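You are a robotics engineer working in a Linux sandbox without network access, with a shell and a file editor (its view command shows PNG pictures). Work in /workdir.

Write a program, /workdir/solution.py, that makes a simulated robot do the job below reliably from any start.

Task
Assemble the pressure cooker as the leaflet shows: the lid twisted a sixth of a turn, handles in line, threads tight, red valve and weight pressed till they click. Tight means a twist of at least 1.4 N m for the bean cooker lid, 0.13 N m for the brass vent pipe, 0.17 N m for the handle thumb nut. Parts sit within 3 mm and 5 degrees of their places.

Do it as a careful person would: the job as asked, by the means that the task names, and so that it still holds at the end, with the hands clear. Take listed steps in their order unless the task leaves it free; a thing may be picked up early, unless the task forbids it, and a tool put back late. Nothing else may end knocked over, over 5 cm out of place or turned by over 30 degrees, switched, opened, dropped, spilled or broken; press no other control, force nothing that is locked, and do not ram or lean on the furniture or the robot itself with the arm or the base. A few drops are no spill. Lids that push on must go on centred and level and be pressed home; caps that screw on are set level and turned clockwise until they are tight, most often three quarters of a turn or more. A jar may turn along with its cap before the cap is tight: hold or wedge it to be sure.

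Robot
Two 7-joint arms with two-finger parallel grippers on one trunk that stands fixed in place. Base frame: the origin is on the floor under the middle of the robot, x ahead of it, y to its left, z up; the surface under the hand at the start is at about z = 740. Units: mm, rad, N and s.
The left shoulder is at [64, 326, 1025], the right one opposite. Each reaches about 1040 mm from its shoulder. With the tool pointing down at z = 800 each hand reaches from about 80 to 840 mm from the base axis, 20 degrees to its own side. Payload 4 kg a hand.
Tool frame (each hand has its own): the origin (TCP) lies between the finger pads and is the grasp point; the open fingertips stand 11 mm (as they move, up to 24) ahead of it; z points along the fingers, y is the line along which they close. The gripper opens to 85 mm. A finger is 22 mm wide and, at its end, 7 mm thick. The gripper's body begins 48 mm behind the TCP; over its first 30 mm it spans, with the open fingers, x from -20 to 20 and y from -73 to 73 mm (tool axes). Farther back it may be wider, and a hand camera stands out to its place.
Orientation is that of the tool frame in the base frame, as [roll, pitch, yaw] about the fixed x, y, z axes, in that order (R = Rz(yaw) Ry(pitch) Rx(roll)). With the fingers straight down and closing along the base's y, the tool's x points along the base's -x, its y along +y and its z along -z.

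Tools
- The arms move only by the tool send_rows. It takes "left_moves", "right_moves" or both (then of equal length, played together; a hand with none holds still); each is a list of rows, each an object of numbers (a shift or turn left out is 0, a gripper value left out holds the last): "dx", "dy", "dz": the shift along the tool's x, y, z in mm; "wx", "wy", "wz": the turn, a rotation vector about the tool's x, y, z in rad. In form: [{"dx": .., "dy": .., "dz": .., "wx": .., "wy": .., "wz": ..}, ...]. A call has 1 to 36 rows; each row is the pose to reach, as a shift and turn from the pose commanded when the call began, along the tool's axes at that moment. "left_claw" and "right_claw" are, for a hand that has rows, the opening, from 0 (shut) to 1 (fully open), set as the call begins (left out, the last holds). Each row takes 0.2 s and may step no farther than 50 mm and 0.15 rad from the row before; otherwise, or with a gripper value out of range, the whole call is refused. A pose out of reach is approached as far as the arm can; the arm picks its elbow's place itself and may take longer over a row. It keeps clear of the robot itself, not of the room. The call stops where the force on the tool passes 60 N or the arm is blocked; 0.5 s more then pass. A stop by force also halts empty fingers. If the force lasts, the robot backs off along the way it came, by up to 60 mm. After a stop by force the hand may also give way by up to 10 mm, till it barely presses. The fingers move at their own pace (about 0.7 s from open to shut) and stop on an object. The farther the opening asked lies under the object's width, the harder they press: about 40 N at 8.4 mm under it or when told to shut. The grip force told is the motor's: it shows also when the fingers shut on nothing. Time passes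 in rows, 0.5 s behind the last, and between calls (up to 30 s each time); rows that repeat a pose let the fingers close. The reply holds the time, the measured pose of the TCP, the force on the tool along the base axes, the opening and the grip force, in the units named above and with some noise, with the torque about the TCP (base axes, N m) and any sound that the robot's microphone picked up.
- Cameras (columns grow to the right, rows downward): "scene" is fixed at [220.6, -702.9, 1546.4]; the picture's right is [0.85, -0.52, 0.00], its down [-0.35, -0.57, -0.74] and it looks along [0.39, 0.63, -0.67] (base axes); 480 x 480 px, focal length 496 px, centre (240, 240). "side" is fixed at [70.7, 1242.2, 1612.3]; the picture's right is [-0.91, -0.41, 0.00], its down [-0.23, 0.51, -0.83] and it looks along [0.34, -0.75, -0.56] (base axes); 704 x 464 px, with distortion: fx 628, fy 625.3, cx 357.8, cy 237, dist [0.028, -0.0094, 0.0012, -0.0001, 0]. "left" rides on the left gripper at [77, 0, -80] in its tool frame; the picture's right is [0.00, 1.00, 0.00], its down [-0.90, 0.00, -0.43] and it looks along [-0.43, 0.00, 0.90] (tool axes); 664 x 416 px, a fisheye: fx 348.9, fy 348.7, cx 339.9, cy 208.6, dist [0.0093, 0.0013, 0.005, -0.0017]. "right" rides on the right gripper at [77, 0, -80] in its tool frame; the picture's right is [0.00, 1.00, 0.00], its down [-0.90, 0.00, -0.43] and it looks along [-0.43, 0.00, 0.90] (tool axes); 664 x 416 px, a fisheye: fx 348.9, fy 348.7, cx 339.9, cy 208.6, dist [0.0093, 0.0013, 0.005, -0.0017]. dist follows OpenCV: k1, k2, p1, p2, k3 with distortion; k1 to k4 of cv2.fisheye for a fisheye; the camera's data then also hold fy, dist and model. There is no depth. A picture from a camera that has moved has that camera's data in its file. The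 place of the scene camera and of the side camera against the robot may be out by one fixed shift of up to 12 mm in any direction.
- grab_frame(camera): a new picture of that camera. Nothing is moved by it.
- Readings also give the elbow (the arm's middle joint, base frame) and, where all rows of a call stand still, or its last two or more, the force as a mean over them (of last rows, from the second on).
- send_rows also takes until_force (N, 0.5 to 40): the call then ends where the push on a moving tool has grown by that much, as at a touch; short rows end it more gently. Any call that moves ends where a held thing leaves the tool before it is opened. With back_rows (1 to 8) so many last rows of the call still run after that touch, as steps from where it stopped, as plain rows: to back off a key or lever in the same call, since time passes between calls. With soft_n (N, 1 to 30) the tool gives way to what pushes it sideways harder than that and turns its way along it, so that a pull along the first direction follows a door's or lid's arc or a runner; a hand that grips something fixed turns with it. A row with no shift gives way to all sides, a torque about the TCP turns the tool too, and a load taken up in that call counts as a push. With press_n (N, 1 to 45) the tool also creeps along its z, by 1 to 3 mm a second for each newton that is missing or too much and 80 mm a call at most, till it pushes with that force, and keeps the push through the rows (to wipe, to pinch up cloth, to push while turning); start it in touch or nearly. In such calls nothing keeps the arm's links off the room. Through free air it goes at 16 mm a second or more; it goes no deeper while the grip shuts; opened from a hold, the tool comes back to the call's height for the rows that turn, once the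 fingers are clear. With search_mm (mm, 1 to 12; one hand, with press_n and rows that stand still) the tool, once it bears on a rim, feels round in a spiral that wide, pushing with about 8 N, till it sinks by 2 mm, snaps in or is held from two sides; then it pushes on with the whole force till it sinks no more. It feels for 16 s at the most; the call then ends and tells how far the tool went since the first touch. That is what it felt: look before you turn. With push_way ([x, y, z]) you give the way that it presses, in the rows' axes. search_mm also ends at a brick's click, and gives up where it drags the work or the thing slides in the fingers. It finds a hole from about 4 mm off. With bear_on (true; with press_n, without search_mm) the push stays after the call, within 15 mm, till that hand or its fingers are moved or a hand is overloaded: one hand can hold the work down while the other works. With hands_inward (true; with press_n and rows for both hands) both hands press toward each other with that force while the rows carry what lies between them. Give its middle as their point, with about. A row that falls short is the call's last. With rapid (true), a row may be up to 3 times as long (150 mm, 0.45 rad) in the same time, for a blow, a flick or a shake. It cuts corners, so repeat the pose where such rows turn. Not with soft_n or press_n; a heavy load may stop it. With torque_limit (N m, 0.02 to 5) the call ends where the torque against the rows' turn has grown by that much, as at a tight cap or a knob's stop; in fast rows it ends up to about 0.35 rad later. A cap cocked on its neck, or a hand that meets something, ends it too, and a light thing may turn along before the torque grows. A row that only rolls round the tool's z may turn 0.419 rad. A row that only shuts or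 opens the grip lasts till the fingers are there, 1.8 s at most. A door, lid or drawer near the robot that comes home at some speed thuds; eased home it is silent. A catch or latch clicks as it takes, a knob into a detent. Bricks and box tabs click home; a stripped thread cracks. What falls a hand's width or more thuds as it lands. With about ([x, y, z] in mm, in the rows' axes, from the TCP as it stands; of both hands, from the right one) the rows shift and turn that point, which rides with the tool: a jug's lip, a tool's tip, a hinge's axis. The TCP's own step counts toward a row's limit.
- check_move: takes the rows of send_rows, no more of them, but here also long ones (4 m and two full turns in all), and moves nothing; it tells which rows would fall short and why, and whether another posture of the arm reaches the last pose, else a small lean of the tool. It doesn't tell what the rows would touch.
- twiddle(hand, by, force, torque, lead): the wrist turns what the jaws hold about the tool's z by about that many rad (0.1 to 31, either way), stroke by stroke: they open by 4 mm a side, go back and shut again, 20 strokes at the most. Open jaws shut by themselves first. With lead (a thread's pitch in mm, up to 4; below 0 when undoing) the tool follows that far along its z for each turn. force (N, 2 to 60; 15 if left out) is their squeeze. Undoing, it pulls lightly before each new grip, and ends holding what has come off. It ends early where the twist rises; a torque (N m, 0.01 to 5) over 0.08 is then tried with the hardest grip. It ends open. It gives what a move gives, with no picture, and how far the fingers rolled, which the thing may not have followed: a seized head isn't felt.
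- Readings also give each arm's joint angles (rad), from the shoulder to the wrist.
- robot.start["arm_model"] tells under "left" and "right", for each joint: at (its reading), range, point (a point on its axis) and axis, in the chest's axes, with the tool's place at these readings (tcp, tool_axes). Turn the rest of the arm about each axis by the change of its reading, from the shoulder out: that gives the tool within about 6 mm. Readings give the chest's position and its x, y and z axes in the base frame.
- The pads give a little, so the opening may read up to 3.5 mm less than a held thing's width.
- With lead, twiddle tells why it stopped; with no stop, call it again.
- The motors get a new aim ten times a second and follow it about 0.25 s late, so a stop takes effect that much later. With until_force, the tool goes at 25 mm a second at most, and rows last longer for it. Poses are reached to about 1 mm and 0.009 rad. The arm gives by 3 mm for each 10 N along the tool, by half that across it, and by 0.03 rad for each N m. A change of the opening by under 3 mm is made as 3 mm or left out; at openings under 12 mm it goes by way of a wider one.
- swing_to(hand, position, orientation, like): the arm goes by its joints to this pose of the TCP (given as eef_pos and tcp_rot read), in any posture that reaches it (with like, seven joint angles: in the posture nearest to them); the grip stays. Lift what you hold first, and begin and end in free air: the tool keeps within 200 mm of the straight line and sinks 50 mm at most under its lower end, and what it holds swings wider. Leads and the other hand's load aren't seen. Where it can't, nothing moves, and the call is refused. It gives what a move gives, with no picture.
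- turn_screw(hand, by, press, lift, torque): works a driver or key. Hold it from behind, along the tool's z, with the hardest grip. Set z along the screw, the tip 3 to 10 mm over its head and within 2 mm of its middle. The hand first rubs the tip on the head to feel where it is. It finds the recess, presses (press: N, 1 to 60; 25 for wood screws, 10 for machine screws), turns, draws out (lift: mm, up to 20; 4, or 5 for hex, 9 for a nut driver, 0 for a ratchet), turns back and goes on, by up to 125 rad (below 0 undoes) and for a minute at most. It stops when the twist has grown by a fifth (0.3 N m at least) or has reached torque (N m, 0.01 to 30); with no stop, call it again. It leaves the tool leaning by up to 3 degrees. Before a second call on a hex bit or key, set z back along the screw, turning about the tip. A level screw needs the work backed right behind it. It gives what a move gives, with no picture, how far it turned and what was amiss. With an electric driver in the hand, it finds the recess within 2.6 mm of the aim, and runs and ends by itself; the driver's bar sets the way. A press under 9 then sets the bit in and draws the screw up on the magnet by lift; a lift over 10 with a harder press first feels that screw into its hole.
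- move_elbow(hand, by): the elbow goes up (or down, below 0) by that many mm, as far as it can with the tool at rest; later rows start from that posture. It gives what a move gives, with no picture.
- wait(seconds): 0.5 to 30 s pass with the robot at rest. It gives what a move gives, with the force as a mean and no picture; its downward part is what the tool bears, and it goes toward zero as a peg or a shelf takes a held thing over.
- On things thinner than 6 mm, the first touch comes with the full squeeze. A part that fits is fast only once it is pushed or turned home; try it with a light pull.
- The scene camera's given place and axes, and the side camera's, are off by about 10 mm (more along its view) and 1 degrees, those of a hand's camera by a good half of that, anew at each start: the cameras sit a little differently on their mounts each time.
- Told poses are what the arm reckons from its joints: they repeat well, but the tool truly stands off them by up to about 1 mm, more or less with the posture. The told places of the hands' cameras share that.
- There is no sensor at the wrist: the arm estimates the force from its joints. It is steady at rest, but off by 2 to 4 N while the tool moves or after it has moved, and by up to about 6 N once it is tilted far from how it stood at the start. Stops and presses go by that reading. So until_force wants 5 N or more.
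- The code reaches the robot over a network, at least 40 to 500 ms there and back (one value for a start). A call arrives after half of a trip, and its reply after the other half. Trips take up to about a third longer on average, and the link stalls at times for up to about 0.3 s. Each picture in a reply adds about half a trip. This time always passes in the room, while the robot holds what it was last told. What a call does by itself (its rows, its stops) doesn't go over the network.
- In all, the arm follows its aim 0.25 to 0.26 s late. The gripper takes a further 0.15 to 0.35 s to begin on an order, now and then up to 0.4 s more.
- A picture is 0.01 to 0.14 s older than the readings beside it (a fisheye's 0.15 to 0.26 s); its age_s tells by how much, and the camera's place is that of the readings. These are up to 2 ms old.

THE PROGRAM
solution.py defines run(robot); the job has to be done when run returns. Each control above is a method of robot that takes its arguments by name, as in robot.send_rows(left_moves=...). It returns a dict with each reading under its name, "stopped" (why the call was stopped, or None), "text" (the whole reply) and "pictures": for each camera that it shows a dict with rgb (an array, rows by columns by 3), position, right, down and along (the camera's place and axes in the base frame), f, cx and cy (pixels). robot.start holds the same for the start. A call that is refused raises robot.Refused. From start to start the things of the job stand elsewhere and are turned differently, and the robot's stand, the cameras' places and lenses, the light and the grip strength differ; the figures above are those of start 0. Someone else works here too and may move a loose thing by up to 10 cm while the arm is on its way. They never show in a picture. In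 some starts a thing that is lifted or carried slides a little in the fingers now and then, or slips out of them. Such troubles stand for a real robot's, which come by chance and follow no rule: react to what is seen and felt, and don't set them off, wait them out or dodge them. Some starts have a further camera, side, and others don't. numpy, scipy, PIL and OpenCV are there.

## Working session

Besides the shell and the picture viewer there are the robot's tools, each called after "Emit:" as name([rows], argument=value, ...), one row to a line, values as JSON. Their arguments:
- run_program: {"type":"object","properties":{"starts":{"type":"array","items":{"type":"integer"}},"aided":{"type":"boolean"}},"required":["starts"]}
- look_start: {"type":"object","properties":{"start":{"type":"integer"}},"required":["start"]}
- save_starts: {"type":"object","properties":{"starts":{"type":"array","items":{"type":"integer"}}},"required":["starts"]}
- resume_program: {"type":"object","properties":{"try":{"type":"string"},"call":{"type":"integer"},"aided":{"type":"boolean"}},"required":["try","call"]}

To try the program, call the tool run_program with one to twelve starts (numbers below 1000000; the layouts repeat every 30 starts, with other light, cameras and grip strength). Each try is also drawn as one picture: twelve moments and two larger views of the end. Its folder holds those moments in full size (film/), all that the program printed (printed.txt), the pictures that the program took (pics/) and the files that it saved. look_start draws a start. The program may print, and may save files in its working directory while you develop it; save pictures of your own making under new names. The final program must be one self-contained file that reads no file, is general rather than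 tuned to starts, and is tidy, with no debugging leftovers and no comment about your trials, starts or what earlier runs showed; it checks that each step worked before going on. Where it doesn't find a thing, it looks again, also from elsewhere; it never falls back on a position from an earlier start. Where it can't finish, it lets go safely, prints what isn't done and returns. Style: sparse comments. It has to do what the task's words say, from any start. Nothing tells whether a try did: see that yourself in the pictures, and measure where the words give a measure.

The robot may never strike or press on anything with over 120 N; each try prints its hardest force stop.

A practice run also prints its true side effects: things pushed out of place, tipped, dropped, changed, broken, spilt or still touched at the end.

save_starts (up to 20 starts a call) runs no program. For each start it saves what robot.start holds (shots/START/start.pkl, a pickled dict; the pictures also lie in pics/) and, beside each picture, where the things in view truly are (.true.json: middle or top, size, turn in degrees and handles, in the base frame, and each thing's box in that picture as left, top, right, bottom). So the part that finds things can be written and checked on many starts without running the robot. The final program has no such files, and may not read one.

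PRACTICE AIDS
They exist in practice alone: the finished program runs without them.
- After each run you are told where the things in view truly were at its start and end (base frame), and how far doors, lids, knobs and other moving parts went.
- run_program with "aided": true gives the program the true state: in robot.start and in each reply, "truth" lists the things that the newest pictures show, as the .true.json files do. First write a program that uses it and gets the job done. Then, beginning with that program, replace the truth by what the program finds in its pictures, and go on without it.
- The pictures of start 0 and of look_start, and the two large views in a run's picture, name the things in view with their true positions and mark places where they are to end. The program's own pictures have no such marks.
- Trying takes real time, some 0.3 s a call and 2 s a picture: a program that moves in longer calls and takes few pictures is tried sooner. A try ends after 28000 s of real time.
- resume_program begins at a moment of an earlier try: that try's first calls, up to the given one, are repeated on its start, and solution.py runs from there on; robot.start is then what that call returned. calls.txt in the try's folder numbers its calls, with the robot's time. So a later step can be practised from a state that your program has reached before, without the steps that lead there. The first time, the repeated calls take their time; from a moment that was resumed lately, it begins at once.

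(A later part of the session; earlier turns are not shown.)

```bash
cd /workdir && ls dev && cat dev/mk.sh && wc -l dev/*.py && cat dev/p1_geom.py dev/p2_shape.py
```

```text
bun.py
bundle.pkl
c1.py
c2.py
c3.py
c4.py
cam.py
d1.py
data.py
dbg.py
e1.py
e2.py
e3.py
e4.py
e5.py
e5b.py
e6.py
e6b.py
e7.py
e7b.py
e8.py
e8b.py
e9.py
fitdev.py
g1.py
g2.py
g3.py
g4.py
kin.py
kin_c.py
leaf.py
mk.sh
mot.py
mounts.pkl
p1_geom.py
p2_shape.py
p3_view.py
p4_models.py
p5_arm.py
p6_scene.py
t1.py
t_close.py
t_survey.py
tab.py
view.py
x0.py
cd /workdir; cat dev/p[1-9]_*.py dev/dbg.py dev/$1.py > solution.py; python3 -m py_compile solution.py
   109 dev/bun.py
    20 dev/c1.py
    24 dev/c2.py
    15 dev/c3.py
    26 dev/c4.py
    32 dev/cam.py
    37 dev/d1.py
    40 dev/data.py
    44 dev/dbg.py
    11 dev/e1.py
    36 dev/e2.py
    14 dev/e3.py
    45 dev/e4.py
   151 dev/e5.py
    19 dev/e5b.py
   153 dev/e6.py
    21 dev/e6b.py
    53 dev/e7.py
    26 dev/e7b.py
   153 dev/e8.py
    21 dev/e8b.py
    17 dev/e9.py
    62 dev/fitdev.py
    16 dev/g1.py
    20 dev/g2.py
    11 dev/g3.py
    25 dev/g4.py
    33 dev/kin.py
    17 dev/kin_c.py
     7 dev/leaf.py
    58 dev/mot.py
    96 dev/p1_geom.py
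   103 dev/p2_shape.py
   212 dev/p3_view.py
   116 dev/p4_models.py
   181 dev/p5_arm.py
   135 dev/p6_scene.py
    18 dev/t1.py
    24 dev/t_close.py
    17 dev/t_survey.py
    14 dev/tab.py
    24 dev/view.py
   132 dev/x0.py
  2388 total
import collections
import functools
import itertools
import math

import cv2
import numpy as np
from scipy import ndimage
from scipy.spatial.distance import cdist
from scipy.spatial.transform import Rotation

UP = np.array([0.0, 0.0, 1.0])
DEG = math.pi / 180


def unit(v):
    v = np.asarray(v, float)
    return v / (np.linalg.norm(v, axis=-1, keepdims=True) + 1e-12)


def norm(v):
    return float(np.linalg.norm(v))


def wrap(a):
    return (a + math.pi) % (2 * math.pi) - math.pi


def way(yaw):
    return np.array([math.cos(yaw), math.sin(yaw), 0.0])


def heading(v):
    return math.atan2(v[1], v[0])


def at(p, z):
    return np.array([p[0], p[1], z], float)


def turn(vector):
    return Rotation.from_rotvec(np.asarray(vector, float)).as_matrix()


def turn_of(R):
    return Rotation.from_matrix(R).as_rotvec()


def turn_onto(a, b):
    axis = np.cross(a, b)
    if norm(axis) < 1e-6:
        axis = np.cross(a, [1.0, 0.1, 0.0]) * 1e-6
    return turn(unit(axis) * math.atan2(norm(axis), np.dot(a, b)))


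class Pose:
    def __init__(self, p=(0, 0, 0), R=None):
        self.p = np.array(p, float)
        self.R = np.eye(3) if R is None else np.array(R, float)

    def __call__(self, points):
        return np.asarray(points, float) @ self.R.T + self.p

    def __matmul__(self, other):
        return Pose(self(other.p), self.R @ other.R)

    def __add__(self, shift):
        return Pose(self.p + shift, self.R)

    def __sub__(self, shift):
        return Pose(self.p - shift, self.R)

    @property
    def inv(self):
        return Pose(-self.R.T @ self.p, self.R.T)

    @property
    def yaw(self):
        return heading(self.R[:, 0])

    @property
    def axis(self):
        return self.R[:, 2]

    @property
    def tilt(self):
        return math.acos(np.clip(self.R[2, 2], -1, 1))

    def turned(self, vector, about=None):
        about = self.p if about is None else about
        R = turn(vector)
        return Pose(about + R @ (self.p - about), R @ self.R)


def level(p, yaw=0.0):
    return Pose(p, turn(UP * yaw))


# ---------------------------------------------------------------- shapes

def rounded(x0, x1, y0, y1, r0, r1):
    """A rectangle's outline with corners of radius r0 at x0 and r1 at x1."""
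    corners = (x1 - r1, y1 - r1, r1), (x0 + r0, y1 - r0, r0), (x0 + r0, y0 + r0, r0), (x1 - r1, y0 + r1, r1)
    return [(x + r * math.cos(a), y + r * math.sin(a))
            for k, (x, y, r) in enumerate(corners) for a in (k + np.linspace(0, 1, 7 if r else 1)) * math.pi / 2]


def slab(outline, *heights):
    return [[(x, y, z) for x, y in outline] for z in heights]


class Shape:
    """Convex pieces, for hiding, and samples on their edges and painted faces, for matching."""

    def __init__(self, spacing=1.5):
        self.spacing, self.pieces, self.rows, self.faces = spacing, [], [], []

    def line(self, a, b, n1, n2, sharp=True):
        count = max(1, round(norm(b - a) / self.spacing))
        for s in (np.arange(count) + 0.5) / count:
            self.rows.append(np.r_[a + (b - a) * s, unit(b - a), n1, n2, sharp, norm(b - a) / count])

    def loft(self, rings, painted=True, edges=True):
        rings = np.array(rings, float)
        ahead = np.roll(rings, -1, 1)
        sides = unit(np.cross(ahead[:-1] - rings[:-1], rings[1:] - rings[:-1]))
        top = unit(np.cross(rings[0] - rings[0, 0], ahead[0] - rings[0, 0]).sum(0))
        normals = np.r_[sides.reshape(-1, 3), [-top, top]]
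        points = np.r_[rings[:-1].reshape(-1, 3), [rings[0, 0], rings[-1, 0]]]
        self.pieces.append((normals, (normals * points).sum(1), rings.reshape(-1, 3)))
        for k, i in np.ndindex(*rings.shape[:2]) if edges else ():
            below, above = sides[k - 1, i] if k else -top, sides[k, i] if k < len(sides) else top
            self.line(rings[k, i], ahead[k, i], below, above, below @ above < 0.85)
            if k < len(sides):
                self.line(rings[k, i], rings[k + 1, i], sides[k, i - 1], above, sides[k, i - 1] @ above < 0.6)
            if painted and k < len(sides):
                self.faces.append(np.r_[(rings[k:k + 2, i] + ahead[k:k + 2, i]).mean(0) / 2, above])
            if painted and k in (0, len(sides)):
                self.faces.append(np.r_[0.65 * rings[k, i] + 0.35 * rings[k].mean(0), top if k else -top])
        return self

    def outline(self, radius, z, x=0.0, count=None):
        count = count or int(np.clip(2 * math.pi * radius / self.spacing, 20, 120))
        a = (np.arange(count) + 0.5) * 2 * math.pi / count
        return np.c_[np.cos(a), np.sin(a), 0 * a] * radius / math.cos(math.pi / count) + [x, 0, z]

    def round(self, profile, x=0.0, count=20, **more):
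        return self.loft([self.outline(r, z, x, count) for r, z in profile], **more)

    def box(self, xs, ys, zs, **more):
        return self.loft(slab(rounded(*sorted(xs), *sorted(ys), 0, 0), *zs), **more)

    def circle(self, radius, z, x=0.0, facing=UP):
        ring = self.outline(radius, z, x)
        for a, b in zip(ring, np.roll(ring, -1, 0)):
            self.line(a, b, facing, facing)
        return self

    def band(self, radius, z):
        self.faces += [np.r_[point, UP] for point in self.outline(radius, z)]
        return self

    def plus(self, other, place):
        both, rows = Shape(self.spacing), np.array(other.rows)
        rows[:, :12] = np.hstack([place(rows[:, :3])] + [rows[:, k:k + 3] @ place.R.T for k in (3, 6, 9)])
        both.pieces = self.pieces + [(n @ place.R.T, d + n @ place.R.T @ place.p, place(c)) for n, d, c in other.pieces]
        both.rows, both.faces = np.r_[self.rows, rows], self.faces
        return both

    def hides(self, eye, points, grow=-0.2):
        hidden = np.zeros(len(points), bool)
        for normals, offsets, _ in self.pieces:
            inside = offsets + grow - points @ normals.T
            closing = (eye - points) @ normals.T
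            t = inside / np.where(np.abs(closing) < 1e-9, 1e-9, closing)
            hidden |= np.where(closing < 0, t, 0).max(1, initial=0) < np.where(closing >= 0, t, 1).min(1, initial=1)
        return hidden

    def edges(self, eye):
        """The edges seen from a point: places, directions, lengths, and the way outward where they are outline."""
        rows = self.rows = np.asarray(self.rows)
        sight = unit(eye - rows[:, :3])
        a, b = (sight * rows[:, 6:9]).sum(1), (sight * rows[:, 9:12]).sum(1)
        outward = unit(rows[:, 6:9] * np.abs(b)[:, None] + rows[:, 9:12] * np.abs(a)[:, None]) * (a * b < 0)[:, None]
        keep = (a * b < 0) | ((rows[:, 12] > 0) & (np.minimum(a, b) > 0.12))
        keep[keep] = ~self.hides(eye, rows[keep, :3])
        return rows[keep, :3], rows[keep, 3:6], rows[keep, 13], outward[keep]

    def cloud(self):
        """Points all over the surface."""
        parts, step = [np.asarray(self.rows)[:, :3], np.reshape(self.faces, (-1, 6))[:, :3]], 1.5 * self.spacing
        for normals, offsets, corners in self.pieces:
            lattice = np.array(list(itertools.product(*map(np.arange, corners.min(0) + 1, corners.max(0), [step] * 3))))
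            depth = offsets - lattice @ normals.T
            near = np.abs(depth.min(1) - step / 2) < step / 2
            parts += [corners, (lattice + normals[depth.argmin(1)] * depth.min(1)[:, None])[near]]
        points = np.concatenate(parts)
        return points[np.unique(np.round(points / self.spacing), axis=0, return_index=True)[1]]
```

```bash
cd /workdir && cat dev/p3_view.py
```

```text
# ---------------------------------------------------------------- the fingers and the camera

# A paint's warmth (red over green) and yellowness, as logarithms against the table's, and their spreads.
PAINTS = {"table": (0.0, 0.0, 0.06, 0.05), "steel": (0.17, -0.07, 0.06, 0.06), "black": (0.18, -0.09, 0.07, 0.07),
          "cream": (0.19, -0.01, 0.05, 0.05), "wood": (0.43, -0.02, 0.06, 0.06), "orange": (0.68, -0.07, 0.08, 0.07),
          "red": (1.25, -1.07, 0.23, 0.23), "brass": (0.32, 0.72, 0.13, 0.25)}


def tip_reach(gap):
    """How far the fingertips stand ahead of the TCP."""
    return -32.7 + math.sqrt(57.15 ** 2 - (gap / 2 - 5.6) ** 2)


@functools.lru_cache(64)
def finger_shape(gap, edges=False):
    shape, tip = Shape(1.0), tip_reach(gap)
    pad = rounded(tip - 37.7, tip, -11, 11, 0, 4.95)
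    for s in (-1, 1):
        def ys(a, b):
            return sorted(s * (0.503 * gap - 0.2 + y) for y in (a, b))
        shape.loft([[(x, y, z) for z, x in pad] for y in ys(0.24, 6.96)], edges=edges)
        shape.box((-8, 8), ys(6.96, 16), (tip - 45, tip - 7), edges=False)
        shape.box((-20, 20), ys(0, 48), (tip - 90, tip - 40.7), edges=False)
    shape.rows = [row for row in shape.rows if row[2] > tip - 33.7]
    return shape


def edge_field(rgb, blur):
    """Edge strength and doubled edge direction at each pixel."""
    soft = cv2.GaussianBlur(rgb, (0, 0), blur)
    gy, gx = np.gradient(soft, axis=(0, 1))
    field = np.dstack([(gy * gy - gx * gx).sum(2), -2 * (gx * gy).sum(2)])
    floor = ((9 + 0.075 * soft.mean(2)) / (0.8 + blur)) ** 2
    return (field / (floor + np.linalg.norm(field, axis=2))[..., None]).astype(np.float32)


class View:
    """A hand camera's picture; the camera's pose has x to the right, y down and z ahead."""

    def __init__(self, picture, tool, mount, gap):
        self.rgb = cv2.GaussianBlur(picture["rgb"].astype(np.float32), (0, 0), 0.6)
        self.focus = np.array([picture["f"], picture.get("fy", picture["f"])])
        self.centre = np.array([picture["cx"], picture["cy"]])
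        self.dist = np.r_[np.asarray(picture["dist"])[3::-1], 1.0]
        self.tool, self.camera, self.gap = tool, tool @ mount, gap
        self.eye = self.camera.p

    def project(self, points):
        q = (np.asarray(points, float) - self.eye) @ self.camera.R
        r = np.hypot(q[..., 0], q[..., 1]) + 1e-9
        angle = np.arctan2(r, q[..., 2])
        bent = angle * np.polyval(self.dist, np.minimum(angle, 1.4) ** 2)
        return q[..., :2] * (bent / r)[..., None] * self.focus + self.centre

    def ray(self, pixels):
        q = (np.asarray(pixels, float) - self.centre) / self.focus
        angle = bent = np.hypot(q[..., 0], q[..., 1]) + 1e-9
        for _ in range(4):
            angle = bent / np.polyval(self.dist, angle ** 2)
        return np.concatenate([q * (np.sin(angle) / bent)[..., None], np.cos(angle)[..., None]], -1) @ self.camera.R.T

    def within(self, pixels, margin=4):
        return ((pixels > margin) & (pixels < np.array(self.rgb.shape[1::-1]) - 1 - margin)).all(-1)

    def shows(self, points, grow=0.8):
        points, back = np.atleast_2d(points), self.tool.inv
        return self.within(self.project(points)) & ~finger_shape(self.gap).hides(back(self.eye), back(points), grow)

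    def sample(self, pixels, image=None):
        places = np.asarray(pixels, np.float32)
        return cv2.remap(self.rgb if image is None else image, places[..., 0], places[..., 1], cv2.INTER_LINEAR,
                         borderMode=cv2.BORDER_REPLICATE)

    def free(self):
        """A picture that is 1 where the camera sees past the fingers."""
        height, width = self.rgb.shape[:2]
        pixels = np.dstack(np.meshgrid(np.linspace(0, width, width // 4), np.linspace(0, height, height // 4)))
        free = self.shows(self.eye + 300 * self.ray(pixels.reshape(-1, 2)), 3.0).reshape(pixels.shape[:2])
        return cv2.resize(free.astype(np.float32), (width, height))

    def field(self):
        return edge_field(self.rgb, 1.3)

    def table(self):
        """The table's colour, which is the bluest wide surface."""
        colours = self.rgb[::4, ::4].reshape(-1, 3)
        colours = colours[(colours.max(1) < 250) & (colours.min(1) > 45)]
        if len(colours) < 100:
            return np.array([146.0, 170.0, 178.0])
        blue = (colours[:, 2] - colours[:, 0]) / (colours.sum(1) + 30)
        return np.median(colours[np.abs(blue - np.quantile(blue, 0.88, method="lower")) < 0.02], 0)

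    def paint(self, name, pixels):
        """How much the colour at each pixel is like a paint."""
        red, green, blue = np.moveaxis(np.log((self.sample(pixels) + 8) / (self.table + 8)), -1, 0)
        a, b, a_spread, b_spread = PAINTS[name]
        off = ((red - green - a) / a_spread) ** 2 + ((2 * green - red - blue - b) / b_spread) ** 2
        like = 1 / (1 + off ** 2 / 16)
        dark = np.clip(0.5 - 3 * (red + 0.35), 0, 1)
        return like * (dark if name == "black" else 1 - 0.5 * dark if name in ("steel", "cream") else 1)

    def steps(self, points, along, span):
        """The strongest colour steps across edges: their distances in pixels, strengths, and pixels per mm."""
        across = unit(np.cross(points - self.eye, along))
        pixels = self.project(points)
        tangent = unit(self.project(points + along * 0.1) - pixels)
        normal = np.c_[-tangent[:, 1], tangent[:, 0]]
        scale = ((self.project(points + across * 0.1) - pixels) * normal).sum(1) * 10
        s = np.arange(-span - 1.5, span + 1.51, 0.5)
        line = pixels[:, None] + normal[:, None] * s[:, None]
        colours = sum(self.sample(line + tangent[:, None] * t) for t in (-0.9, 0, 0.9)) / 3
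        g = np.linalg.norm(colours[:, 3:] - colours[:, :-3], axis=2)
        g /= 12 + 0.05 * (colours[:, 3:] + colours[:, :-3]).mean(2)
        a, b, c = g[:, :-2], g[:, 1:-1], g[:, 2:]
        peak = np.where((b > a) & (b >= c), b * b / (1 + b * b), 0)
        place = (s[2:-3] + 0.25) + 0.25 * np.clip((a - c) / np.minimum(a - 2 * b + c, -1e-9), -1, 1)
        best = np.argsort(-peak, 1)[:, :4]
        return np.take_along_axis(place, best, 1), np.take_along_axis(peak, best, 1), across * scale[:, None]


# ---------------------------------------------------------------- matching shapes to pictures

FLAT = (8, 8, 0.7, 1e-4, 1e-4, 0.1)
FREE = (8, 8, 2, 0.15, 0.15, 0.15)


def seen_edges(shape, pose, view, others=()):
    """A shape's edges in a view, with their weights. With no shape, the outline of the fingers."""
    points, along, length, outward = (shape or finger_shape(view.gap, True)).edges(pose.inv(view.eye))
    points, along = pose(points), along @ pose.R.T
    sight = points - view.eye
    weight = length * np.linalg.norm(np.cross(along, sight), axis=1) / (sight ** 2).sum(1) * view.focus[0] / 3
    weight = np.minimum(weight, 2) * np.where(outward.any(1), 1, 0.7 if shape else 0)
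    keep = (view.shows(points) if shape else view.within(view.project(points))) & (weight > 0)
    for other, place in others:
        keep[keep] = ~other.hides(place.inv(view.eye), place.inv(points[keep]), -0.4)
    return points[keep], along[keep], weight[keep], outward[keep] @ pose.R.T


def pull(places, strengths, moved, width):
    """Each sample's soft choice among its steps: the distance left in pixels, and how well it is met."""
    left = places - moved[:, None]
    w = strengths * np.exp(-0.5 * (left / width) ** 2)
    sharp = w * w + 1e-12
    return (sharp * left).sum(1) / sharp.sum(1), w.max(1)


def fit(shape, pose, views, slack=FLAT, spans=(6, 3, 2), others=(), frame=None):
    """Moves a shape onto the edges in the views. Gives its pose and the share of its edges that are met.

    slack says how far it may shift and turn along the frame's axes; others may hide it.
    """
    frame = np.kron(np.eye(2), np.eye(3) if frame is None else frame)
    stiff = frame @ np.diag(np.array(slack, float) ** -2) @ frame.T
    start, score = pose, 0.0
    for span in spans:
        found = []
        for view in views:
            points, along, weight, _ = seen_edges(shape, pose, view, others)
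            if len(points) > 3:
                places, strengths, across = view.steps(points, along, span)
                found.append((places, strengths, np.c_[across, np.cross(points - pose.p, across)], weight))
        if sum(len(f[0]) for f in found) < 20:
            return pose, 0.0
        places, strengths, J, weight = map(np.concatenate, zip(*found))
        gone, step = np.r_[pose.p - start.p, turn_of(pose.R @ start.R.T)], np.zeros(6)
        for width in np.geomspace(span * 0.6, max(0.6, span * 0.2), 7):
            left, met = pull(places, strengths, J @ step, width)
            Jw = J.T * (met * weight)
            step += np.linalg.solve(Jw @ J + stiff, Jw @ left - stiff @ (gone + step))
        pose = (pose + step[:3]).turned(step[3:])
        score = np.average(pull(places, strengths, J @ step, 0.8)[1], weights=weight)
    return pose, float(score)


def grid(*ranges):
    return np.array(list(itertools.product(*(np.arange(-int(r / s), int(r / s) + 1) * s for r, s in ranges))), float)


def scan(shape, pose, views, shifts, most=60):
    """Tries a shape at many small shifts. Gives the most evidence from edges and the pose that has it."""
    total = np.zeros(len(shifts))
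    for view in views:
        points, along, weight, _ = seen_edges(shape, pose, view)
        if len(points) > 8:
            pick = np.searchsorted(np.cumsum(weight), (np.arange(most) + 0.5) / most * weight.sum())
            points, pixels = points[pick], view.project(points[pick])
            x, y = unit(view.project(points + along[pick] * 0.1) - pixels).T
            rates = view.project(points + np.eye(3)[:, None]) - pixels
            field = view.sample(pixels + np.tensordot(shifts, rates, 1), view.field)
            total += (field[..., 0] * (x * x - y * y) + field[..., 1] * 2 * x * y - 0.15).mean(1) * weight.sum()
    return total.max(), pose + shifts[np.argmax(total)]


def painted(shape, paint, pose, views):
    """How much more of a paint there is on a shape than just around it."""
    inside, outside, faces = [], [], np.asarray(shape.faces)
    for view in views:
        eye = pose.inv(view.eye)
        points = faces[(unit(eye - faces[:, :3]) * faces[:, 3:]).sum(1) > 0.4, :3]
        points = pose(points[~shape.hides(eye, points)])
        rim, _, _, outward = seen_edges(shape, pose, view)
        rim = (rim + 3 * outward)[outward.any(1)]
        for values, places in (inside, points[view.shows(points)]), (outside, rim[~shape.hides(eye, pose.inv(rim), 1.5)]):
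            if len(places):
                values.extend(view.paint(paint, view.project(places)[None])[0])
    return max(0.0, np.mean(inside or [0]) - np.mean(outside or [0]))
```

```bash
cd /workdir && cat dev/p4_models.py
```

```text
# ---------------------------------------------------------------- the things (origin in the middle of the foot)

TABLE = 740.0
POT_TOP, POT_LEDGE = 123.0, 117.0
BOSS_TOP, PLATE_TOP, STUD_X, PIN_X, SOCKET_X = 41.5, 35.8, 75.0, 135.0, -55.0
PEG = np.array([-55.0, 0.0, 18.0])

SHAPES = {
    "pot": Shape(4.0).circle(102.2, POT_TOP).circle(86.9, 116.1).band(94, POT_LEDGE)
    .loft(slab(rounded(112.3, 245.3, -14.3, 14.3, 4, 9), 85, 99), painted=False)
    .round([(86, 0), (86, 105)], edges=False),
    "lid": Shape(2.0).circle(106.8, 15.3).band(92, 20)
    .round([(105, 0), (105, 15), (80, 22.5), (50, 28.3), (10, 31.5)], count=24, edges=False)
    .round([(15.2, 33), (14.15, BOSS_TOP)], count=32).round([(3.6, BOSS_TOP), (3.6, 53)], painted=False)
    .round([(10.3, 26), (10.3, 39.1)], SOCKET_X, 32).circle(5.67, 39.1, SOCKET_X)
    .box((52, 164.8), (-10.45, 10.45), (PLATE_TOP - 3, PLATE_TOP))
    .round([(2.55, PLATE_TOP), (2.55, 65.7)], STUD_X, painted=False)
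    .round([(2.2, PLATE_TOP), (2.2, 46)], PIN_X, painted=False),
    "ring": Shape(4.0).circle(98, 9.5).circle(87.9, 9.5).band(93, 9.5),
    "board": Shape(3.0).box((-140, 140), (-35, 35), (0, 10)).round([(8, 10), (8, 20)], -110, painted=False)
    .circle(5, 20, -110).round([(3.3, 10), (3.3, 26)], PEG[0], edges=False),
    "handle": Shape(2.0).loft(slab(rounded(-16.7, 170, -14.9, 14.9, 7, 10), 0, 17.6))
    .circle(3.3, 17.6).circle(3.3, 17.6, PIN_X - STUD_X),
    "weight": Shape().round([(13.4, 0), (13.4, 13.8)], count=36, painted=False).circle(4.6, 0, facing=-UP)
    .round([(15.8, 13.8), (15.8, 27.5), (12.1, 31.9)], count=36),
    "valve": Shape().round([(3, 0), (4.5, 2), (4.5, 7.4)]).round([(8.75, 7.4), (8.75, 17.7), (7.3, 20.2)], count=28),
    "pipe": Shape().round([(9.5, 0), (9.5, 14)], count=6).round([(3.75, 14), (3.75, 33.5), (2, 36)], count=14)
    .circle(4, 0, facing=-UP),
    "washer": Shape().round([(11.2, 0), (11.2, 2.7)], count=32).circle(4.4, 2.7).circle(4.4, 0, facing=-UP),
    "nut": Shape().round([(12.2, 0), (12.2, 11.8)], count=32).circle(3, 11.8).circle(3, 0, facing=-UP),
}

# How a thing looks from above: a stadium of a radius and a straight half length, at a point of the thing,
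# painted so far inward; the tilts in which it may lie, and the score from which on it counts as seen.
Kind = collections.namedtuple("Kind", "paint middle radius half wall tilts least")
ANY_TILT = (0, 22, 45, 68, 90, 112, 135, 158, 180)
KINDS = {
    "pot": Kind("steel", (0, 0, 122), 102, 0, 15, (), 0.25),
    "lid": Kind("steel", (0, 0, 15), 107, 0, 40, (), 0.2),
    "ring": Kind("cream", (0, 0, 9), 98, 0, 10, (), 0.3),
    "board": Kind("wood", (0, 0, 10), 35, 107, 35, (), 0.3),
    "handle": Kind("black", (76.5, 0, 14), 15, 79, 15, (), 0.3),
    "weight": Kind("black", (0, 0, 16), 15.5, 0, 16, ANY_TILT, 0.25),
    "valve": Kind("red", (0, 0, 10), 9, 0, 9, ANY_TILT, 0.3),
    "pipe": Kind("brass", (0, 0, 11), 10, 0, 10, ANY_TILT, 0.3),
    "washer": Kind("orange", (0, 0, 1.4), 11.2, 0, 7, ANY_TILT[:5], 0.2),
    "nut": Kind("steel", (0, 0, 6), 12.2, 0, 9, ANY_TILT[:5], 0.25),
}


def middle(name, pose):
    return pose(KINDS[name].middle)


# ---------------------------------------------------------------- searching

def stencil(kind, yaw, step):
    """Weights for the two edge channels and the paint of a chart."""
    span = np.arange(-int((kind.half + kind.radius + 10) / step), int((kind.half + kind.radius + 10) / step) + 1) * step
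    z = (span + 1j * span[:, None]) * np.exp(-1j * yaw)
    off = z - np.clip(z.real, -kind.half, kind.half)
    d = np.abs(off) - kind.radius
    edge = np.exp(-0.5 * (d / 1.8) ** 2) + (kind.wall < kind.radius < 105) * np.exp(-0.5 * ((d + kind.wall) / 1.8) ** 2)
    edge = -edge / edge.sum() * np.exp(2j * (np.angle(off) + yaw))
    inside, outside = (d < 0) & (d > -kind.wall), (d > 2) & (d < 9)
    return np.dstack([edge.real, edge.imag, 0.5 * (inside / inside.sum() - outside / outside.sum())])


def sightings(kind, views, height, low, high, step=2.0):
    """Lays the views over each other on a level plane. Gives the best places for a kind: response, point, yaw."""
    margin = kind.half + kind.radius + 10
    xs, ys = (np.arange(a - margin, b + margin, step) for a, b in zip(low, high))
    points = np.dstack([*np.meshgrid(xs, ys), np.full((len(ys), len(xs)), height)])
    chart, total = np.zeros(points.shape), np.zeros(points.shape[:2])
    for view in views:
        pixels = view.project(points)
        weight = view.sample(pixels, view.free) * view.within(pixels, 1) * unit(view.eye - points)[..., 2] ** 5
        chart += np.dstack([edge_field(view.sample(pixels), 0.8), view.paint(kind.paint, pixels)]) * weight[..., None]
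        total += weight
    chart /= total[..., None] + 0.03
    best, yaws = np.full(total.shape, -1.0), np.zeros(total.shape)
    for yaw in np.arange(0, 180, 5 if kind.half else 180) * DEG:
        weights = stencil(kind, yaw, step)
        response = sum(cv2.filter2D(chart[..., k], -1, weights[..., k], borderType=cv2.BORDER_CONSTANT) for k in range(3))
        yaws[response > best] = yaw
        best = np.maximum(best, response)
    peaks = (best == ndimage.maximum_filter(best, 13)) & (best > 0.1)
    peaks &= ((points[..., :2] > low) & (points[..., :2] < high)).all(2)
    return list(zip(best[peaks], points[peaks], yaws[peaks]))


def table_area(views):
    """The corners of the part of the table where things may lie."""
    points = np.dstack([*np.meshgrid(np.arange(300, 900, 4), np.arange(-800, 800, 4)), np.full((400, 150), TABLE)])
    seen = np.zeros(points.shape[:2], bool)
    for view in views:
        pixels = view.project(points)
        seen |= (view.paint("table", pixels) * view.sample(pixels, view.free) > 0.6) & view.within(pixels)
    labels, _ = ndimage.label(ndimage.binary_opening(seen, iterations=3))
    sizes = np.bincount(labels.ravel())
    table = points[(sizes[labels] > 1500) & (labels > 0), :2]
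    return np.array([table.min(0) - 4, table.max(0) + 4]) if len(table) else points[[0, -1], [0, -1], :2]


def attitudes(kind):
    for tilt in np.array(kind.tilts) * DEG:
        count = round(20 * math.sin(tilt))
        for yaw in np.arange(count) * 2 * math.pi / count if count else np.array([0, 20, 40]) * DEG:
            yield turn(UP * yaw) @ turn([0, tilt, 0])


def best_views(views, point, count=3):
    views = [view for view in views if view.shows(point, 4.0)[0]]
    return sorted(views, key=lambda view: norm(view.eye - point) / unit(view.eye - point)[2])[:count]
```

```bash
cd /workdir && cat dev/p5_arm.py dev/p6_scene.py
```

```text
# ---------------------------------------------------------------- the arms

FACING_DOWN = np.diag([1.0, -1.0, -1.0])
ROW_KEYS = ("dx", "dy", "dz", "wx", "wy", "wz")


class Trouble(Exception):
    """A step did not work out."""


def hand(p, yaw, pitch=0.0):
    """A tool pose: fingers down, the camera toward yaw; with pitch the fingers lean that way, the camera on top."""
    return Pose(p, turn(UP * yaw) @ turn([0, -pitch, 0]) @ FACING_DOWN)


def row(shift=(0, 0, 0), vector=(0, 0, 0)):
    return dict(zip(ROW_KEYS, map(float, np.r_[shift, vector])))


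class Arm:
    def __init__(self, link, name):
        self.link, self.name, self.side = link, name, 1 if name == "left" else -1
        start = link.robot.start
        model, chest = start["arm_model"][name], np.array(start["chest position"])
        self.zero, self.limits = np.array(model["at"]), np.array(model["range"])
        self.points, self.axes = np.array(model["point"]) + chest, unit(model["axis"])
        self.tip = Pose(np.array(model["tcp"]) + chest, Rotation.from_matrix(np.transpose(model["tool_axes"])).as_matrix())
        self.shoulder = at(self.points[0], self.points[1, 2])
        self.mount, self.aim = None, self.pose

    def read(self, key):
        return np.array(self.link.readings[f"{self.name}_{key}"], float)

    @property
    def pose(self):
        return Pose(self.read("eef_pos"), Rotation.from_euler("xyz", self.read("tcp_rot")).as_matrix())

    @property
    def gap(self):
        return float(np.clip(self.read("finger_gap"), 0, 86))

    @property
    def force(self):
        return self.read("ft_force")

    def bearing(self, p):
        return heading(p[:2] - self.shoulder[:2])

    def span(self, p):
        return norm(p[:2] - self.shoulder[:2])

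    def forward(self, joints):
        place, points, axes = Pose(), [], []
        for point, axis, R in zip(self.points, self.axes, turn(self.axes * (joints - self.zero)[:, None])):
            points.append(place(point))
            axes.append(place.R @ axis)
            place = place @ Pose(point - R @ point, R)
        return place @ self.tip, np.array(points), np.array(axes)

    def posture(self, pose):
        """Joint angles for a pose with the elbow on top, or None where the arm would be near a limit."""
        wrist = pose([0, 0, -309.5])
        reach, bearing = norm(wrist - self.shoulder), self.bearing(wrist)
        if not 270 < reach < 727:
            return None
        upper, fore = 420.8, 314.3
        elbow = math.acos((reach ** 2 - upper ** 2 - fore ** 2) / (2 * upper * fore))
        lean = math.atan2(self.span(wrist), wrist[2] - self.shoulder[2])
        lean -= math.atan2(fore * math.sin(elbow), upper + fore * math.cos(elbow))
        forearm = turn(UP * bearing) @ turn([0, lean + elbow, 0])
        a, b, c = Rotation.from_matrix(forearm.T @ pose.R @ turn(UP * math.pi)).as_euler("ZYZ")
        if not 0.3 < b < 1.98 or abs(a) > 2.2 or abs(c) > 2.7:
            return None
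        return np.array([-self.side * bearing, lean, 0, elbow, self.side * a, b, self.side * c])

    def reaches(self, *poses):
        return all(self.posture(pose) is not None for pose in poses)

    def send(self, rows, opening=None, **more):
        more[self.name + "_moves"] = rows
        if opening is not None:
            more[self.name + "_claw"] = float(np.clip(opening / 85, 0, 1))
        reply = self.link.call("send_rows", **more)
        last = [rows[-1][key] for key in ROW_KEYS]
        self.aim = self.aim @ Pose(last[:3], turn(last[3:]))
        miss = self.aim.inv @ self.pose
        if reply["stopped"] or "press_n" in more or norm(miss.p) > 4 or norm(turn_of(miss.R)) > 0.03:
            self.aim = self.pose
        elif norm(last[:3]) > 2 and rows[-1] == rows[-2:][0] and "until_force" not in more:
            self.aim = self.aim + (self.pose.p - self.aim.p) * (0.9 if norm(last[:3]) > 45 else 0.5)
        return reply

    def split(self, pose):
        """A pose's lean from straight down, and its yaw from the arm's bearing."""
        lean = turn_onto(-UP, pose.axis)
        return turn_of(lean), wrap(heading(lean.T @ pose.R[:, 0]) - self.bearing(pose.p))

    def route(self, start, goal, step, pivot=None):
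        (lean0, yaw0), (lean1, yaw1) = self.split(start), self.split(goal)
        yaw0, yaw1 = yaw0 + self.bearing(start.p), yaw1 + self.bearing(goal.p)
        pivot = np.zeros(3) if pivot is None else pivot
        swing = abs(yaw1 - yaw0) + norm(lean1 - lean0)
        count = max(1, math.ceil(max((norm(goal.p - start.p) + swing * norm(pivot)) / step, swing / 0.13)))
        poses = []
        for s in np.arange(1, count + 1) / count:
            R = turn(lean0 + s * (lean1 - lean0)) @ hand(UP, yaw0 + s * (yaw1 - yaw0)).R
            poses.append(Pose(start(pivot) + s * (goal(pivot) - start(pivot)) - R @ pivot, R))
        return poses

    def move(self, *goals, step=40.0, opening=None, settle=2, pivot=None, **more):
        """Moves through the goals in straight lines. Gives the reply of the last call."""
        poses, start = [], self.aim
        for goal in goals:
            poses += self.route(start, goal, step, pivot)
            start = goal
        for k in range(0, len(poses), 18):
            part = [self.aim.inv @ pose for pose in poses[k:k + 18]]
            rows = [row(pose.p, turn_of(pose.R)) for pose in part]
            reply = self.send(rows + rows[-1:] * (2 if poses[k + 18:] else settle), opening, **more)
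            if reply["stopped"]:
                break
            if norm(self.pose.p - poses[k:k + 18][-1].p) > 8:
                raise Trouble(f"the {self.name} arm fell short")
        return reply

    def approach(self, goal, back=UP, **more):
        """Comes to a goal in short moves, each of which corrects what the one before has missed."""
        for distance in (9, 4.5, 0):
            reply = self.move(goal + back * distance, step=15, **more)
        return reply

    def rest(self, rows=2, **more):
        return self.send([row()] * rows, **more)

    def jaws(self, opening):
        self.send([row()], opening)
        self.rest()
        return self.gap

    def swing(self, pose):
        self.link.call("swing_to", hand=self.name, position=pose.p.tolist(), like=self.posture(pose).tolist(),
                       orientation=Rotation.from_matrix(pose.R).as_euler("xyz").tolist())
        self.aim = pose

    def look(self):
        picture = self.link.call("grab_frame", camera=self.name)["pictures"][self.name]
        if self.mount is None:
            axes = Rotation.from_matrix(np.transpose([picture[k] for k in ("right", "down", "along")]))
            self.mount = self.pose.inv @ Pose(picture["position"], axes.as_matrix())
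        return View(picture, self.pose, self.mount, self.gap)

    def calibrate(self):
        """Finds where the camera truly sits from its view of the fingers."""
        views = []
        for opening in (42, 85):
            self.jaws(opening)
            views.append(self.look())
        tool = self.pose
        shifts = grid((14, 1), (14, 1), (24, 2)) @ views[0].camera.R.T
        guess = tool
        for _ in range(2):
            guess = scan(None, guess, views, shifts, 50)[1]
        found, score = fit(None, guess, views, (10, 10, 10, 0.01, 0.01, 0.01), (6, 4, 2.5, 2, 2))
        if score > 0.4:
            self.mount = found.inv @ tool @ self.mount
        return score > 0.4


class Link:
    def __init__(self, robot):
        self.robot, self.readings = robot, dict(robot.start)

    def call(self, name, **arguments):
        try:
            reply = getattr(self.robot, name)(**arguments)
        except self.robot.Refused as refusal:
            raise Trouble(f"{name} was refused: {refusal}") from None
        self.readings.update(reply)
        return reply


# ---------------------------------------------------------------- where the things are

class Scene:
    def __init__(self):
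        self.shapes, self.poses = dict(SHAPES), {}

    def points(self, *but):
        clouds = [pose(self.shapes[name].cloud) for name, pose in self.poses.items() if name not in but]
        return np.concatenate(clouds + [np.zeros((0, 3))])

    def covers(self, name, point, *but):
        """The other things that are near enough to hide a part of this one."""
        reach = KINDS[name].radius + KINDS[name].half + 40
        return [(self.shapes[other], pose) for other, pose in self.poses.items() if other not in (name, *but)
                and np.linalg.norm((pose(self.shapes[other].cloud) - point)[:, :2], axis=1).min() < reach]

    def rate(self, name, pose, views, slack, spans=(6, 3, 2), held=()):
        """Fits a thing to the views. Gives its pose and a score from its edges, its paint and its support."""
        shape, kind = self.shapes[name], KINDS[name]
        pose, score = fit(shape, pose, views, slack, spans, [*self.covers(name, pose.p), *held])
        share = 0.4 if kind.paint == "steel" else 0.7
        score *= 1 - share + share * painted(shape, kind.paint, pose, views)
        cloud = pose(shape.cloud[::3])
        if kind.tilts and abs(cloud[:, 2].min() - TABLE) > 2.5:
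            near = self.points(name)
            near = near[np.abs(near - pose.p).max(1) < 60]
            if not len(near) or cloud[:, 2].min() < TABLE or cdist(cloud, near).min() > 3.5:
                score *= 0.6
        return pose, score

    def match(self, name, point, yaw, views):
        """The best pose for a thing seen at a point, and its score."""
        shape, kind = self.shapes[name], KINDS[name]
        views = best_views(views, point) or ([] if kind.tilts else views)
        if not views:
            return Pose(point), 0.0
        if not kind.tilts:
            yaws = [yaw, yaw + math.pi] if kind.half else [0] if name == "ring" else np.arange(0, 360, 4) * DEG
            poses = [level(point, yaw) @ Pose(-np.array(kind.middle)) for yaw in yaws]
            shifts = np.c_[grid((4, 2), (4, 2)), np.zeros(25)]
            tries = sorted((scan(shape, pose, views, shifts, 120) for pose in poses), key=lambda t: -t[0])
            tries = tries[:2 if kind.half else 1]
            return max((self.rate(name, pose, views, FLAT, (8, 4, 2, 2)) for _, pose in tries), key=lambda t: t[1])
        below = self.points(name)
        below = below[(np.linalg.norm((below - point)[:, :2], axis=1) < 14) & (below[:, 2] < point[2] + 25), 2]
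        top = below.max(initial=TABLE)
        rests = np.unique(np.maximum(top - np.arange(0, 30, 4), TABLE))
        sight = np.mean([(view.eye - point) / (view.eye - point)[2] for view in views], 0)
        shifts = np.c_[grid((7.5, 1.5), (7.5, 1.5)), np.zeros(121)]
        shifts = (shifts + (rests - TABLE)[:, None, None] * sight).reshape(-1, 3)
        tries = []
        for R in attitudes(kind):
            pose = Pose(point - R @ kind.middle, R)
            response, pose = scan(shape, pose + sight * (TABLE - pose(shape.cloud)[:, 2].min()), views, shifts, 40)
            tries.append((response, pose))
        tries.sort(key=lambda t: -t[0])
        plain = [t for t in tries if abs(t[1].axis[2]) > 0.999]
        tries = tries[:6] + [t for t in plain if t[1].axis[2] > 0][:1] + [t for t in plain if t[1].axis[2] < 0][:1]
        return max((self.settle(name, pose, views) for _, pose in tries), key=lambda t: t[1])

    def settle(self, name, pose, views):
        """Fits a small part that may be tilted, and takes it as standing if that fits about as well."""
        pose, score = self.rate(name, pose, views, FREE, (4, 3, 2))
        if abs(pose.axis[2]) > 0.94:
            plumb = pose.turned(turn_of(turn_onto(pose.axis, UP * np.sign(pose.axis[2]))), middle(name, pose))
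            plumb, plain = self.rate(name, plumb, views, (8, 8, 2, 1e-4, 1e-4, 0.3), (3, 2))
            if plain * 1.08 > score:
                return plumb, plain * 1.08
        return pose, score * (0.8 if len(KINDS[name].tilts) < 9 and abs(pose.axis[2]) < 0.6 else 1)

    def find(self, name, views, area, tries=5):
        """Searches an area for a thing. Gives the poses that it may have, with their scores, the best first."""
        kind = KINDS[name]
        heights = [TABLE + (13 if kind.tilts else kind.middle[2])]
        seen = [s for height in heights for s in sightings(kind, views, height, *area)]
        found = []
        for _, point, yaw in sorted(seen, key=lambda s: -s[0]):
            if len(found) < tries and not self.taken(name, point):
                found.append(self.match(name, point, yaw, views))
                if found[-1][1] > 1.7 * kind.least:
                    break
        return sorted(found, key=lambda t: -t[1])

    def taken(self, name, point):
        """Whether what shows at a point is some other thing."""
        for other, pose in self.poses.items():
            x, y, z = pose.inv(point) - KINDS[other].middle
            size, own = KINDS[other], KINDS[name]
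            off = math.hypot(max(abs(x) - size.half, 0), y, z * bool(size.tilts))
            if other != name and (off < size.radius if own.tilts and other not in ("ring", "board") else
                                  off < 40 and size.half == own.half == 0 and not size.tilts and not own.tilts):
                return True
        return False


# ---------------------------------------------------------------- keeping clear

def hand_boxes(gap):
    """The hand as boxes that reach back without end: x from, x to, |y| from, |y| to, and z of the front."""
    tip, half = tip_reach(gap), gap / 2
    return np.array([(-11, 11, half, half + 7, tip), (-9, 9, half, half + 14, tip - 6),
                     (-20, 20, half, half + 29, tip - 38), (-20, 20, 0, 74, -47), (-57, 38, 0, 39, -85),
                     (38, 100, 0, 16, -83), (0, 80, 0, 53, -143), (-60, 60, 0, 60, -265)], float)


def clearance(tool, gap, points):
    """How near the hand comes to the points."""
    q, boxes = tool.inv(points), hand_boxes(gap)
    x, y, z = q[:, :1], np.abs(q[:, 1:2]), q[:, 2:]
    out = np.maximum.reduce([boxes[:, 0] - x, x - boxes[:, 1], boxes[:, 2] - y, y - boxes[:, 3], z - boxes[:, 4]])
    return float(out.min(initial=1e3))


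def lowest(tool, gap):
    """The height of the hand's lowest point."""
    boxes, (a, b, c) = hand_boxes(gap), tool.R[2]
    heights = np.minimum(a * boxes[:, 0], a * boxes[:, 1]) - abs(b) * boxes[:, 3] + c * boxes[:, 4]
    heights[0] += 5.35 * (abs(a) + abs(c) - math.hypot(a, c))
    return tool.p[2] + heights.min()


def leaning(arm, point, yaw, lean, distance):
    """A tool pose that points at a point from a distance, leaning away from the shoulder."""
    tool = hand(point + UP * distance, yaw)
    return tool.turned(np.cross(way(arm.bearing(point)), UP) * lean, point)


def raised(arm, pose, height):
    """The pose at no less than a height, drawn in as far as the arm needs."""
    pose = Pose(at(pose.p, max(height, pose.p[2])), pose.R)
    while norm(pose([0, 0, -309.5]) - arm.shoulder) > 722:
        pose -= way(arm.bearing(pose.p)) * 5
    return pose
```

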